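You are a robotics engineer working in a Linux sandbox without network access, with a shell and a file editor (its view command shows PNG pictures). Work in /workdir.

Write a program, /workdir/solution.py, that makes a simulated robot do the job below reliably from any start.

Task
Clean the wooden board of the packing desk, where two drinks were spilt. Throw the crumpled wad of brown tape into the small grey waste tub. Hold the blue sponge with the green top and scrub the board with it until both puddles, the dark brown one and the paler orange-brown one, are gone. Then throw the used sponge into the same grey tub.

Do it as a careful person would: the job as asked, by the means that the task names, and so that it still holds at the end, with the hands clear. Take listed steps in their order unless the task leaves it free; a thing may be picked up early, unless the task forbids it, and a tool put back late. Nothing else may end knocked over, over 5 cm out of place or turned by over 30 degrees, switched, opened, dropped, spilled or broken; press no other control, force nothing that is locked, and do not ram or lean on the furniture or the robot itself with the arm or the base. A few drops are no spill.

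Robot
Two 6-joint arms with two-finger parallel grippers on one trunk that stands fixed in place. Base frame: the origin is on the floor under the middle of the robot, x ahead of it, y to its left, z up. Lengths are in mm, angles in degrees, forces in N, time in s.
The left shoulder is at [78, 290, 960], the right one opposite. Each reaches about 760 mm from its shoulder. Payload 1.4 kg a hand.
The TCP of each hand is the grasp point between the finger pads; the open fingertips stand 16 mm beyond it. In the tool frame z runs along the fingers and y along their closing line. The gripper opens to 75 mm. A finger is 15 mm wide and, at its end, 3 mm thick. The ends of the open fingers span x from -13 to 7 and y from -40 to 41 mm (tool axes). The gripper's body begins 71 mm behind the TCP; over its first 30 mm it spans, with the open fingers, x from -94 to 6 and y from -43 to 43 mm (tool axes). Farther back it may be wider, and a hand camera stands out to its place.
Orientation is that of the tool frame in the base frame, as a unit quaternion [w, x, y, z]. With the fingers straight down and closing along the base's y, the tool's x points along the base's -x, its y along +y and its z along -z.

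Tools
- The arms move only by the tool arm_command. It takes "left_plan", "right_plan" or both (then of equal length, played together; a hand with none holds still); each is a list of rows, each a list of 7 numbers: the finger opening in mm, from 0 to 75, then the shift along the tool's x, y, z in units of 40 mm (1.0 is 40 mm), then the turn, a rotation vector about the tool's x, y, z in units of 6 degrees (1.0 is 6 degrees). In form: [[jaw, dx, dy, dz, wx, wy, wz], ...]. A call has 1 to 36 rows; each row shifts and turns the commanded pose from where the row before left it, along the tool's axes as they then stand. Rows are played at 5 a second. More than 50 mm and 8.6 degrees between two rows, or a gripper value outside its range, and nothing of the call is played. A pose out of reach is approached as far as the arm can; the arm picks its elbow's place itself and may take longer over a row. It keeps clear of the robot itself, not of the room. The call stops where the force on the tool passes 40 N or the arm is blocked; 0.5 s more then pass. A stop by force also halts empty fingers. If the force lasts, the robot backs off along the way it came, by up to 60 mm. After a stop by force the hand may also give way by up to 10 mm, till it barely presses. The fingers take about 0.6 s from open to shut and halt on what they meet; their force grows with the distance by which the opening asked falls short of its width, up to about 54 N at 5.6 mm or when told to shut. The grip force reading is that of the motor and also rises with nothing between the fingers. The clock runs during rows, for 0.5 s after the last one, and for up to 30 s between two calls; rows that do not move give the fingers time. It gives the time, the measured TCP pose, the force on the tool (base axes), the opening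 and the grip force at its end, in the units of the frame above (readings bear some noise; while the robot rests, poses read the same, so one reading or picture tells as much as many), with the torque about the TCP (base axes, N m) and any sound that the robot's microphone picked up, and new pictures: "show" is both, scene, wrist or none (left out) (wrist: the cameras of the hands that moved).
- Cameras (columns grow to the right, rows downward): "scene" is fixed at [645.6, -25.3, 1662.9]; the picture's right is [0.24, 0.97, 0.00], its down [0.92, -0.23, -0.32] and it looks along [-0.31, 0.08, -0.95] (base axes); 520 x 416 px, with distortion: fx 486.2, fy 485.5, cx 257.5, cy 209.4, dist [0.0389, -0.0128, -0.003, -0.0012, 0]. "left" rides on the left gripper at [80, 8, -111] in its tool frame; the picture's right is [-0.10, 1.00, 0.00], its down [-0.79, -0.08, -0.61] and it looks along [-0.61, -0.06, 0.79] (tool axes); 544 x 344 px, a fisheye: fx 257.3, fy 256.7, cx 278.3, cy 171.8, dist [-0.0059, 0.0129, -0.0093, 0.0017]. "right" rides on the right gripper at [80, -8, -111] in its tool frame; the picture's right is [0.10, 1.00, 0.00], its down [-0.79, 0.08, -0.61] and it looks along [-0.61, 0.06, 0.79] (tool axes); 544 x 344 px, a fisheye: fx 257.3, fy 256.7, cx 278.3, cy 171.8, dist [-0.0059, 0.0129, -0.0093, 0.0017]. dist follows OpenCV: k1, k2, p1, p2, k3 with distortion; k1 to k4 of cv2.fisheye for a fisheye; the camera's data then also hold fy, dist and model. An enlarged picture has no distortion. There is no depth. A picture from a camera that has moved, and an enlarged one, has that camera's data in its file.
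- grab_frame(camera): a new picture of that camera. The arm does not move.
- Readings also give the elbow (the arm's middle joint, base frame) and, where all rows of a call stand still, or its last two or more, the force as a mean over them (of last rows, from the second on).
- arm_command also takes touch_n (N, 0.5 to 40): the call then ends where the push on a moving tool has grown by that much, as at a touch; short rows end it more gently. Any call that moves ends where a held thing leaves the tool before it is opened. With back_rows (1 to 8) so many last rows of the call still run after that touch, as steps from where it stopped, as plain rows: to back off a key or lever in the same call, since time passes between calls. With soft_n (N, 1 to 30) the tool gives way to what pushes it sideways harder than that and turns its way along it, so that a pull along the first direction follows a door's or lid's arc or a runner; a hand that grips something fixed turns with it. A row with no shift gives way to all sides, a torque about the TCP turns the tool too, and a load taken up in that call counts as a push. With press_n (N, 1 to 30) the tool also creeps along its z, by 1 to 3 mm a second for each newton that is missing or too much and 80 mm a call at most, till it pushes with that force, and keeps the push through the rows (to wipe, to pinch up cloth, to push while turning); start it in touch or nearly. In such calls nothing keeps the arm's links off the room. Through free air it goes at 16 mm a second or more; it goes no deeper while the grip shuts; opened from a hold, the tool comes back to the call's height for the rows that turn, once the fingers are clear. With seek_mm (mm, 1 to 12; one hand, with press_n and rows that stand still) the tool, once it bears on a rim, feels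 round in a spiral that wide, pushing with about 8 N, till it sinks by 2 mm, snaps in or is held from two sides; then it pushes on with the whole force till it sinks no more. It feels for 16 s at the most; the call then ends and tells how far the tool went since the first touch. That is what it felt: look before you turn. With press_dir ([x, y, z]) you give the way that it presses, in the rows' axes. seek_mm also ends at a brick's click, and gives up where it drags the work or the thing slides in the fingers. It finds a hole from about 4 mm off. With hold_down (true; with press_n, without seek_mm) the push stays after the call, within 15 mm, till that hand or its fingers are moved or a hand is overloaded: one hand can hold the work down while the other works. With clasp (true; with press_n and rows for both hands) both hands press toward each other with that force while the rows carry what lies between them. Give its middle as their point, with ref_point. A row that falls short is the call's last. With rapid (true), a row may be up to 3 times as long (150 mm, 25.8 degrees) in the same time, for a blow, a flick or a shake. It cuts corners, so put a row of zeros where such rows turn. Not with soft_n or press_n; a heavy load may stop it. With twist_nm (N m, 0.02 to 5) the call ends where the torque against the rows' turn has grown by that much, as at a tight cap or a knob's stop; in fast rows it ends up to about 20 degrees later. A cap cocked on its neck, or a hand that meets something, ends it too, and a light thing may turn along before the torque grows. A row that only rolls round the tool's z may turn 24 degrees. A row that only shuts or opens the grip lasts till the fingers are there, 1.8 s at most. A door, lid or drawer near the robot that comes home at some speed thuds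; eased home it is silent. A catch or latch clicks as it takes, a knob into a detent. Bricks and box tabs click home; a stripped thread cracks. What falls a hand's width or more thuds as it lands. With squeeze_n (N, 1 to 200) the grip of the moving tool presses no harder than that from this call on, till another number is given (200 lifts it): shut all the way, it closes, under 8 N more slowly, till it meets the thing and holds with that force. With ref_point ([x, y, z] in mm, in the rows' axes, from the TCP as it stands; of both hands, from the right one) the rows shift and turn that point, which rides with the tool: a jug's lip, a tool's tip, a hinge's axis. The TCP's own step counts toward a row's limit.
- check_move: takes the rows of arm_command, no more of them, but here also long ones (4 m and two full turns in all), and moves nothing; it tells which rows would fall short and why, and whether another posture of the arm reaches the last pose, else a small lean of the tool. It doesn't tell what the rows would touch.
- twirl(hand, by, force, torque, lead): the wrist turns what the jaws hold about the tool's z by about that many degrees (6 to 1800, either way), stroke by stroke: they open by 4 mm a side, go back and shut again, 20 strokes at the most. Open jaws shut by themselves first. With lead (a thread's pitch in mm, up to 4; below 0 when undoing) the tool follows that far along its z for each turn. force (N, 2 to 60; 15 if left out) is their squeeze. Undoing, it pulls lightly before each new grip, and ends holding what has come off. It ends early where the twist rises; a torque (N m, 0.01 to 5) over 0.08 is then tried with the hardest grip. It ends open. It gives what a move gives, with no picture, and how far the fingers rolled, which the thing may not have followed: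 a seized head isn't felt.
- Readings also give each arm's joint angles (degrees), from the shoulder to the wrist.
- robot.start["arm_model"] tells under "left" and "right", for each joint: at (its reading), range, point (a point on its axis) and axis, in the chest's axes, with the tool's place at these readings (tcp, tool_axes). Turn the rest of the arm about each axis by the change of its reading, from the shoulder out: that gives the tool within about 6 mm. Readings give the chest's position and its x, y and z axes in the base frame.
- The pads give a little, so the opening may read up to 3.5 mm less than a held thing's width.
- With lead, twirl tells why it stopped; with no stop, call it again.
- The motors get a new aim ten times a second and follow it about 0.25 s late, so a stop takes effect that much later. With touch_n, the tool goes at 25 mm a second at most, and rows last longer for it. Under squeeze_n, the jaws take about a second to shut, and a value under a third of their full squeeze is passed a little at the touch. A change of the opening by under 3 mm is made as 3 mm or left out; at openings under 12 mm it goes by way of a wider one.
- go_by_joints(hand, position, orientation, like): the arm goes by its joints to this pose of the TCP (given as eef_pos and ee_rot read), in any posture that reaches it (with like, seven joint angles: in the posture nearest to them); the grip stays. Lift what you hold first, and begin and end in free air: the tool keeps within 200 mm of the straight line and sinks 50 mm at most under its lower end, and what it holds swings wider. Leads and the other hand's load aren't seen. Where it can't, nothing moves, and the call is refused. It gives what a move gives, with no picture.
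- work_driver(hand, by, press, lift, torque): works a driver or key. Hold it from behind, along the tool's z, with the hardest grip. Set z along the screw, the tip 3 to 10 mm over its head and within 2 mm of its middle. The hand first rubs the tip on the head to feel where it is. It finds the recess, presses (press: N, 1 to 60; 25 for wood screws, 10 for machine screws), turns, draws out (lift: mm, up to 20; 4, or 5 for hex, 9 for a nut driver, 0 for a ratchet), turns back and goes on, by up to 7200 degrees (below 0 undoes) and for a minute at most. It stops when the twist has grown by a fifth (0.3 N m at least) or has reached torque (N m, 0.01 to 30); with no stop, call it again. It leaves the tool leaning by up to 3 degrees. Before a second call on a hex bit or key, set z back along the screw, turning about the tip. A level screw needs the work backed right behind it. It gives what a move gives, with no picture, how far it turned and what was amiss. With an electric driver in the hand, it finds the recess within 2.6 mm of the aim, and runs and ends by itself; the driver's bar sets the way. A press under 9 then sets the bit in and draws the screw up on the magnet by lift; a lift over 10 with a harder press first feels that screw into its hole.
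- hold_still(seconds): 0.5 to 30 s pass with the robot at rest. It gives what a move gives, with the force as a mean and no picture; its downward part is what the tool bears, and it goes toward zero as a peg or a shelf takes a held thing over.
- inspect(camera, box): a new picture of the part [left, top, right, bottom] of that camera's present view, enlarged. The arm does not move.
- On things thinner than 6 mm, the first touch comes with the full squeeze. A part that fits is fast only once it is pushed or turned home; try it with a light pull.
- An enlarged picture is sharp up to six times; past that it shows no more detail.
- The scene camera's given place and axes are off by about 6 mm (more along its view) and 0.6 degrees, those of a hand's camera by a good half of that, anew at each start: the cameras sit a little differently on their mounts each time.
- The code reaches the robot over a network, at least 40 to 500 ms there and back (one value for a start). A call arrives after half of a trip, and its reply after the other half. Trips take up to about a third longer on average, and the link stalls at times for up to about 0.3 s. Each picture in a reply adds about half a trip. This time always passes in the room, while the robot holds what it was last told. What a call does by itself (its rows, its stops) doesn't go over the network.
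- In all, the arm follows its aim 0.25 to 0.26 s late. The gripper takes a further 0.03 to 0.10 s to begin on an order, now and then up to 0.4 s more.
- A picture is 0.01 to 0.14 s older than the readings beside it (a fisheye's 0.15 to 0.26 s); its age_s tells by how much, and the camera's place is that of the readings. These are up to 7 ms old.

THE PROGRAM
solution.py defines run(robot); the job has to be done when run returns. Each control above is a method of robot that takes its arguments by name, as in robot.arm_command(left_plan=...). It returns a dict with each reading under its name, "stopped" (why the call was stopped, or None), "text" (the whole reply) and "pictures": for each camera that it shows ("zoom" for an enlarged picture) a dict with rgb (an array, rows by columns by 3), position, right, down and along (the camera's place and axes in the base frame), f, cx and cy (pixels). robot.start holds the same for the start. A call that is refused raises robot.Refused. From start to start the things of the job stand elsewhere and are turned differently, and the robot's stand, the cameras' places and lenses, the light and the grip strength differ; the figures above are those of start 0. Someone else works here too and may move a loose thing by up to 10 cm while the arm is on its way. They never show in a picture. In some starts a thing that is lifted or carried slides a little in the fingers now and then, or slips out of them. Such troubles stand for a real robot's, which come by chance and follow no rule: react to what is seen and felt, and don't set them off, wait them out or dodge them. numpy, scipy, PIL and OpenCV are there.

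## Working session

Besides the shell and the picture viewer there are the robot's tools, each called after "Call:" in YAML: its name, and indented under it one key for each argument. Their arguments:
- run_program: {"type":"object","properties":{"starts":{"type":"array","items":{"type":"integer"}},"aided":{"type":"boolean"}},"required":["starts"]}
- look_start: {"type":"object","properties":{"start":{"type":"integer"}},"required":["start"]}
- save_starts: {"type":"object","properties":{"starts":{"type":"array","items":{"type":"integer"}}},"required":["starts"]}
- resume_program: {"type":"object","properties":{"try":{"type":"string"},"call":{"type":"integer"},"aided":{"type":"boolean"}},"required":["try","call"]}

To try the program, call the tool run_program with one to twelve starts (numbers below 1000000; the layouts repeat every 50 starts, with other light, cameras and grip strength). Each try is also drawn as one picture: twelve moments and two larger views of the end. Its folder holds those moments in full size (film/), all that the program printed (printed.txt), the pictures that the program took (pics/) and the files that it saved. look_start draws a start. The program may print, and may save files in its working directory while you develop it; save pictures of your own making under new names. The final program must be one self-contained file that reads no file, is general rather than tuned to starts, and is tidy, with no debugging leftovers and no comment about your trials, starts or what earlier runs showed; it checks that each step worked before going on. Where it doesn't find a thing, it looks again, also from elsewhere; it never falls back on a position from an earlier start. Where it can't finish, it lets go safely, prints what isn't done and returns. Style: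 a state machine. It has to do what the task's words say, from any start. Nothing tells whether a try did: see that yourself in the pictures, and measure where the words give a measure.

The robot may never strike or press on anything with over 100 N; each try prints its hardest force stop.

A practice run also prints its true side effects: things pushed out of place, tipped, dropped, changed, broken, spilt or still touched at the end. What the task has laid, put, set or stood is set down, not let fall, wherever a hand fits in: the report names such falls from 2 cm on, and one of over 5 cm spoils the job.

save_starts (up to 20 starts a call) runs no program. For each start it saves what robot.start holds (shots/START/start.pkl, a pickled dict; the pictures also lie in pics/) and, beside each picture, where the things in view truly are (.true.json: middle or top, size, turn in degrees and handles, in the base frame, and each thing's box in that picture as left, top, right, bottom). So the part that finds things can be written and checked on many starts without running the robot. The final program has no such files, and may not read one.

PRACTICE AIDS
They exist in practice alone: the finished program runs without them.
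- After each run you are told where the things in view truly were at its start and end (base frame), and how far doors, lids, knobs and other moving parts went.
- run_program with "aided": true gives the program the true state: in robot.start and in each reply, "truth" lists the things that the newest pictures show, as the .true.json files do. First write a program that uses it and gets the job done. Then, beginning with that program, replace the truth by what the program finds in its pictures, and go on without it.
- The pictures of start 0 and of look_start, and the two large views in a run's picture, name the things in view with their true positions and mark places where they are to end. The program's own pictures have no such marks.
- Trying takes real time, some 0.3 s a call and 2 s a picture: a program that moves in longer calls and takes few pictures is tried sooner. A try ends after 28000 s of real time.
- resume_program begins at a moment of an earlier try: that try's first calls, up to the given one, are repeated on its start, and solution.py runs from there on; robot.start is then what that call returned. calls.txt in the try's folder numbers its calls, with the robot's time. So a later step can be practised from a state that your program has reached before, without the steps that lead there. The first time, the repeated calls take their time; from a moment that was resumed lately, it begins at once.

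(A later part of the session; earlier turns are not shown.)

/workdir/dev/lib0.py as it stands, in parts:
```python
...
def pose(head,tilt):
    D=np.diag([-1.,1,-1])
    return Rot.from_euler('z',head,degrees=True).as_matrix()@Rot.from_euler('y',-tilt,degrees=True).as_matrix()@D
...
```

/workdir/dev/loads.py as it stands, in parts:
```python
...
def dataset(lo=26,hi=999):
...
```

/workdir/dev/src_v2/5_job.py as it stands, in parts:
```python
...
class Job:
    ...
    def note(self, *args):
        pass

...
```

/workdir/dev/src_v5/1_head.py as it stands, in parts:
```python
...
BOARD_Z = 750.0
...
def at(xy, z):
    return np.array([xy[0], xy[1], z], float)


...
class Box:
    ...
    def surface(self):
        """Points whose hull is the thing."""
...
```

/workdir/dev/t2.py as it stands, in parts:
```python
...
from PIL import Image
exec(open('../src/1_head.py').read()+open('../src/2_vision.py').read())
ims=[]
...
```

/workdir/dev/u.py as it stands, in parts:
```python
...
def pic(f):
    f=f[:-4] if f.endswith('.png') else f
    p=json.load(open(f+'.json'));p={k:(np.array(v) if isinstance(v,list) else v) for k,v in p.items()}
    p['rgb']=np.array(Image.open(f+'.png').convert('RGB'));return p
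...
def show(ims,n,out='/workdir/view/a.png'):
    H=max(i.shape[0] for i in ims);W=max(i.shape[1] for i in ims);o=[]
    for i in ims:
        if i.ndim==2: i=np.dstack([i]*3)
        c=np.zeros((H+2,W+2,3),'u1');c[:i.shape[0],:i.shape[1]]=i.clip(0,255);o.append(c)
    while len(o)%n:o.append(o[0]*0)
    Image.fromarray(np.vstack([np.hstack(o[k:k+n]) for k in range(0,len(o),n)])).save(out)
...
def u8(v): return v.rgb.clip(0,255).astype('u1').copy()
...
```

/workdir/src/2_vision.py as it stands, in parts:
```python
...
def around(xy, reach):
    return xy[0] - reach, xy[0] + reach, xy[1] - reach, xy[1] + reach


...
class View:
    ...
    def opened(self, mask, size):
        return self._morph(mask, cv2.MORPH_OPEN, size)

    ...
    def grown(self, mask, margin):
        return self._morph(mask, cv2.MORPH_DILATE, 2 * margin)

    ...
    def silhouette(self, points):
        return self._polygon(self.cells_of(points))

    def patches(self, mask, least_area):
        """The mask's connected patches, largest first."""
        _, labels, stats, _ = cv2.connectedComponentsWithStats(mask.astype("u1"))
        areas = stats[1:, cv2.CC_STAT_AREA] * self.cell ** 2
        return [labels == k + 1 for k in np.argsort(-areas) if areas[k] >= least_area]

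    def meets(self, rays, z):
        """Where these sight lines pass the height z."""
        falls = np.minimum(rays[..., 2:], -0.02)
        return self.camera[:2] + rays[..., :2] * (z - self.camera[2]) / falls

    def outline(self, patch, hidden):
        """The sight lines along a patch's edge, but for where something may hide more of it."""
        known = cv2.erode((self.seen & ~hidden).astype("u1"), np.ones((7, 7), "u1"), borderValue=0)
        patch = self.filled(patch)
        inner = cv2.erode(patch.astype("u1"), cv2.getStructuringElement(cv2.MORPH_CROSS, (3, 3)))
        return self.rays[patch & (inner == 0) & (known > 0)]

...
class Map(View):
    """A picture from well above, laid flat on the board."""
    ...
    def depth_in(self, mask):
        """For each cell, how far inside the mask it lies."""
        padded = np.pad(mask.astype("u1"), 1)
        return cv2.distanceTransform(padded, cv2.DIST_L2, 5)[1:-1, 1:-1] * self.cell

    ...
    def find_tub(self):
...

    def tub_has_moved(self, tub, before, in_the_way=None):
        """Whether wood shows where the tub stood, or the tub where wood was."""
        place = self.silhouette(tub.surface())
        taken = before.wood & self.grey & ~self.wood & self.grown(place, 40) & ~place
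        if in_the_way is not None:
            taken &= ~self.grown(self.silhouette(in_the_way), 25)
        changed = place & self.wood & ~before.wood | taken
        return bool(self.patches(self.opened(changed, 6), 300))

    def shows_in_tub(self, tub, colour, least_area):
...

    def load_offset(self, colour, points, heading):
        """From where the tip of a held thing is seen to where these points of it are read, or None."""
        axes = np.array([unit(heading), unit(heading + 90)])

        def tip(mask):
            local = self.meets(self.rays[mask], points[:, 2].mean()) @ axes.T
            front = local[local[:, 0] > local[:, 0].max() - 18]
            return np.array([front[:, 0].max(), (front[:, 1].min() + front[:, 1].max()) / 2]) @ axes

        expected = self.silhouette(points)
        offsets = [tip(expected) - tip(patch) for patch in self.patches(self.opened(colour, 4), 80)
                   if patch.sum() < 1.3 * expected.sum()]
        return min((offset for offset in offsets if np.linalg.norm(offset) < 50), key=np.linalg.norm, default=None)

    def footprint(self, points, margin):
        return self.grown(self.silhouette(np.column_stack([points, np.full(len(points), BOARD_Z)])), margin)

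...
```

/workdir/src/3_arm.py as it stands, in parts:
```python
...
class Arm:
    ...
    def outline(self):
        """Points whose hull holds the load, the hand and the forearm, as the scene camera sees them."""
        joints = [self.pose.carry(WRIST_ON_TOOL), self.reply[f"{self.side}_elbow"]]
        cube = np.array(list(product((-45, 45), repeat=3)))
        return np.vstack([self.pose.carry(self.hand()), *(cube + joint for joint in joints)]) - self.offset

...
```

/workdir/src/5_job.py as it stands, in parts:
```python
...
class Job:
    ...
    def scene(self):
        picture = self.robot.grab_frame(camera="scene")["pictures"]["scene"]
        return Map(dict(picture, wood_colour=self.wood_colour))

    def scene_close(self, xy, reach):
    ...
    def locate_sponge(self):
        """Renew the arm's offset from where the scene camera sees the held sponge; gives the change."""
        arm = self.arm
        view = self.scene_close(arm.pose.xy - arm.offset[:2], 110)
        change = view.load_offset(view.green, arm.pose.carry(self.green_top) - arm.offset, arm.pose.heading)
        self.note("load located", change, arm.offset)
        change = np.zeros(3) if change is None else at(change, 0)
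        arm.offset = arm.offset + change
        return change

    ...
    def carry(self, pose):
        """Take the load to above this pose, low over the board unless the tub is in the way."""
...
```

View /workdir/view/a.png

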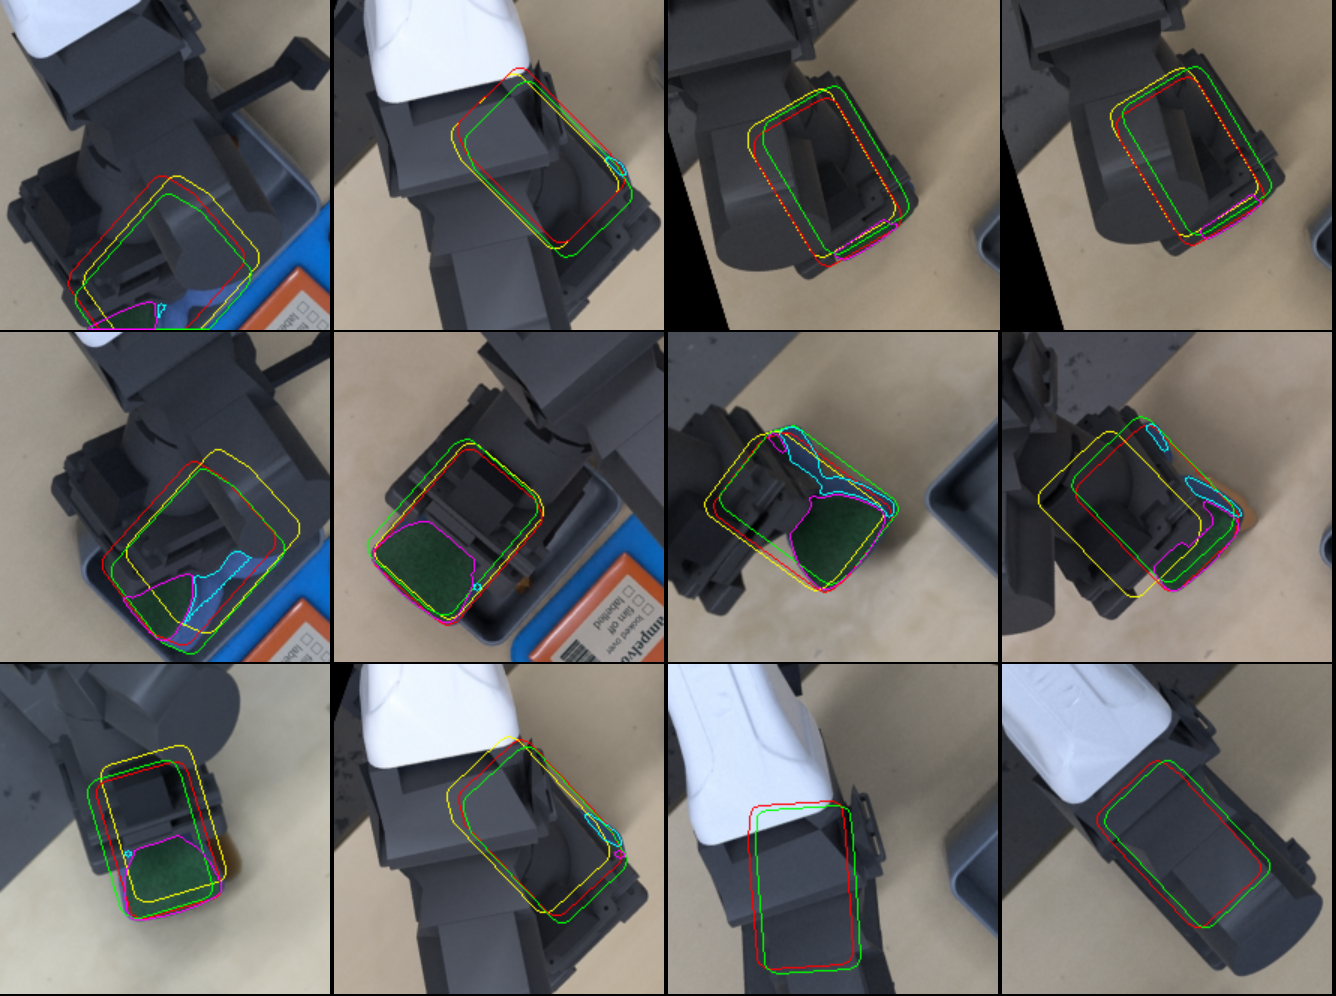

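```bash
cd /workdir && python3 - <<'E'
def sub(p,old,new):
    s=open(p).read(); assert s.count(old)==1,(p,old,s.count(old)); open(p,'w').write(s.replace(old,new))
s=open('src/2_vision.py').read()
a=s.index('    def load_offset(');b=s.index('    def footprint(')
s=s[:a]+'''    def held_sponge_shift(self, whole, layer, reach=45):
        """From where the held sponge and its green layer are thought to be to where they are seen.

        The hand hides much of it, so this is the least shift that covers the green and spares the wood.
        """
        def overlap(seen, shape):
            padded = np.pad(self.opened(seen, 3), reach).astype("f4")
            return cv2.matchTemplate(padded, shape.astype("f4"), cv2.TM_CCORR)

        shifts = self.cell * (np.moveaxis(np.indices((2 * reach + 1,) * 2), 0, 2) - reach)
        score = self.cell ** 2 * (overlap(self.green, self.grown(self.silhouette(layer), 2))
                                  - 0.5 * overlap(self.wood, self.depth_in(self.silhouette(whole)) > 8))
        best = np.argmax(score - 0.5 * (shifts ** 2).sum(axis=2))
        return shifts.reshape(-1, 2)[best] * (self.camera[2] - layer[:, 2].mean()) / (self.camera[2] - BOARD_Z)

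'''+s[b:]
open('src/2_vision.py','w').write(s)
sub('src/5_job.py','''        view = self.scene_close(arm.pose.xy - arm.offset[:2], 110)
        change = view.load_offset(view.green, arm.pose.carry(self.green_top) - arm.offset, arm.pose.heading)
        self.note("load located", change, arm.offset)
        change = np.zeros(3) if change is None else at(change, 0)
        arm.offset = arm.offset + change
''','''        whole, layer = (arm.pose.carry(points) - arm.offset for points in (arm.load, self.green_top))
        view = self.scene_close(self.view.meets(whole.mean(axis=0) - self.view.camera, BOARD_Z), 110)
        change = -at(view.held_sponge_shift(whole, layer), 0)
        self.note("load located", change[:2], arm.offset)
        arm.offset = arm.offset + change
''')
E
cd dev && cat > t12.py <<'E'
from loads import *
D=dataset();e=[];last=None
for r in D:
    if last is None or r['first'] is not last: off=r['first'].copy(); last=r['first']
    v=Map(dict(pic(r['f']),wood_colour=r['wood']),around(r['pose'].xy-r['off'][:2],110),1.0)
    off=off-at(v.held_sponge_shift(r['pose'].carry(r['load'])-off,r['pose'].carry(r['top'])-off),0)
    e.append(off[:2]-r['want'])
n=np.linalg.norm(e,axis=1);print(np.percentile(n,[50,75,90,97,100]),np.mean(e,axis=0))
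E
python3 t12.py; cat > t9.py <<'E'
exec(open('/workdir/dev/u.py').read())
R='/workdir/runs/027_start11/pics/'
fs=sorted(glob.glob(R+'*scene.png'));print(fs[:4])
w=Map(pic(fs[0])).wood_colour
b=Map(dict(pic(fs[1]),wood_colour=w));t=b.find_tub();ims=[]
for f in fs[1:3]:
    v=Map(dict(pic(f),wood_colour=w))
    place = v.silhouette(t.surface())
    taken = b.wood & v.grey & ~v.wood & v.grown(place, 40) & ~place
    im=u8(v);outline(im,v.opened(taken,6),(255,255,0));outline(im,v.opened(place&v.wood&~b.wood,6),(255,0,255));outline(im,place,(255,0,0))
    ims.append(im)
show(ims,2)
E
python3 t9.py
```

```text
[ 3.61  5.13  6.8   8.48 13.71] [-1.98 -0.23]
['/workdir/runs/027_start11/pics/000_scene.png', '/workdir/runs/027_start11/pics/002_scene.png', '/workdir/runs/027_start11/pics/033_scene.png', '/workdir/runs/027_start11/pics/036_scene.png']
```

View /workdir/view/a.png

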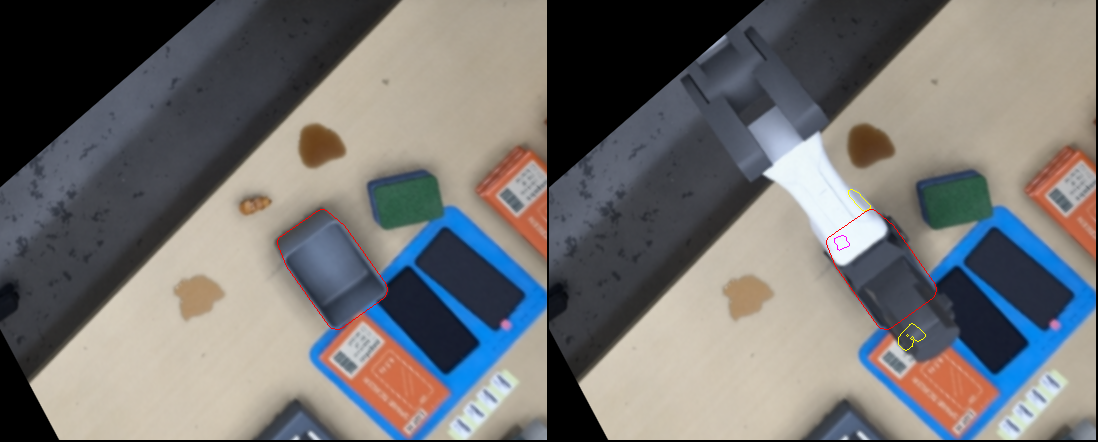

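```bash
cd /workdir && python3 - <<'E'
def sub(p,old,new):
    s=open(p).read(); assert s.count(old)==1,(p,old,s.count(old)); open(p,'w').write(s.replace(old,new))
sub('src/2_vision.py','''        taken = before.wood & self.grey & ~self.wood & self.grown(place, 40) & ~place
        if in_the_way is not None:
            taken &= ~self.grown(self.silhouette(in_the_way), 25)
        changed = place & self.wood & ~before.wood | taken
        return bool(self.patches(self.opened(changed, 6), 300))
''','''        left = place & self.wood & ~before.wood
        taken = before.wood & self.grey & ~self.wood & self.grown(place, 40) & ~place
        if arm is not None:
            in_the_way = self.grown(self.silhouette(arm), 25)
            left &= ~(in_the_way & self.glare)      # the white forearm looks like glaring wood
            taken &= ~in_the_way & before.board
        return bool(self.patches(self.opened(left | taken, 6), 300))
''')
sub('src/2_vision.py','def tub_has_moved(self, tub, before, in_the_way=None):','def tub_has_moved(self, tub, before, arm=None):')
sub('src/2_vision.py','taken &= ~in_the_way & before.board','taken &= ~in_the_way')
sub('src/3_arm.py','product((-45, 45), repeat=3)','product((-50, 50), repeat=3)')
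E
sh dev/build.sh
```

```text
(no output)
```

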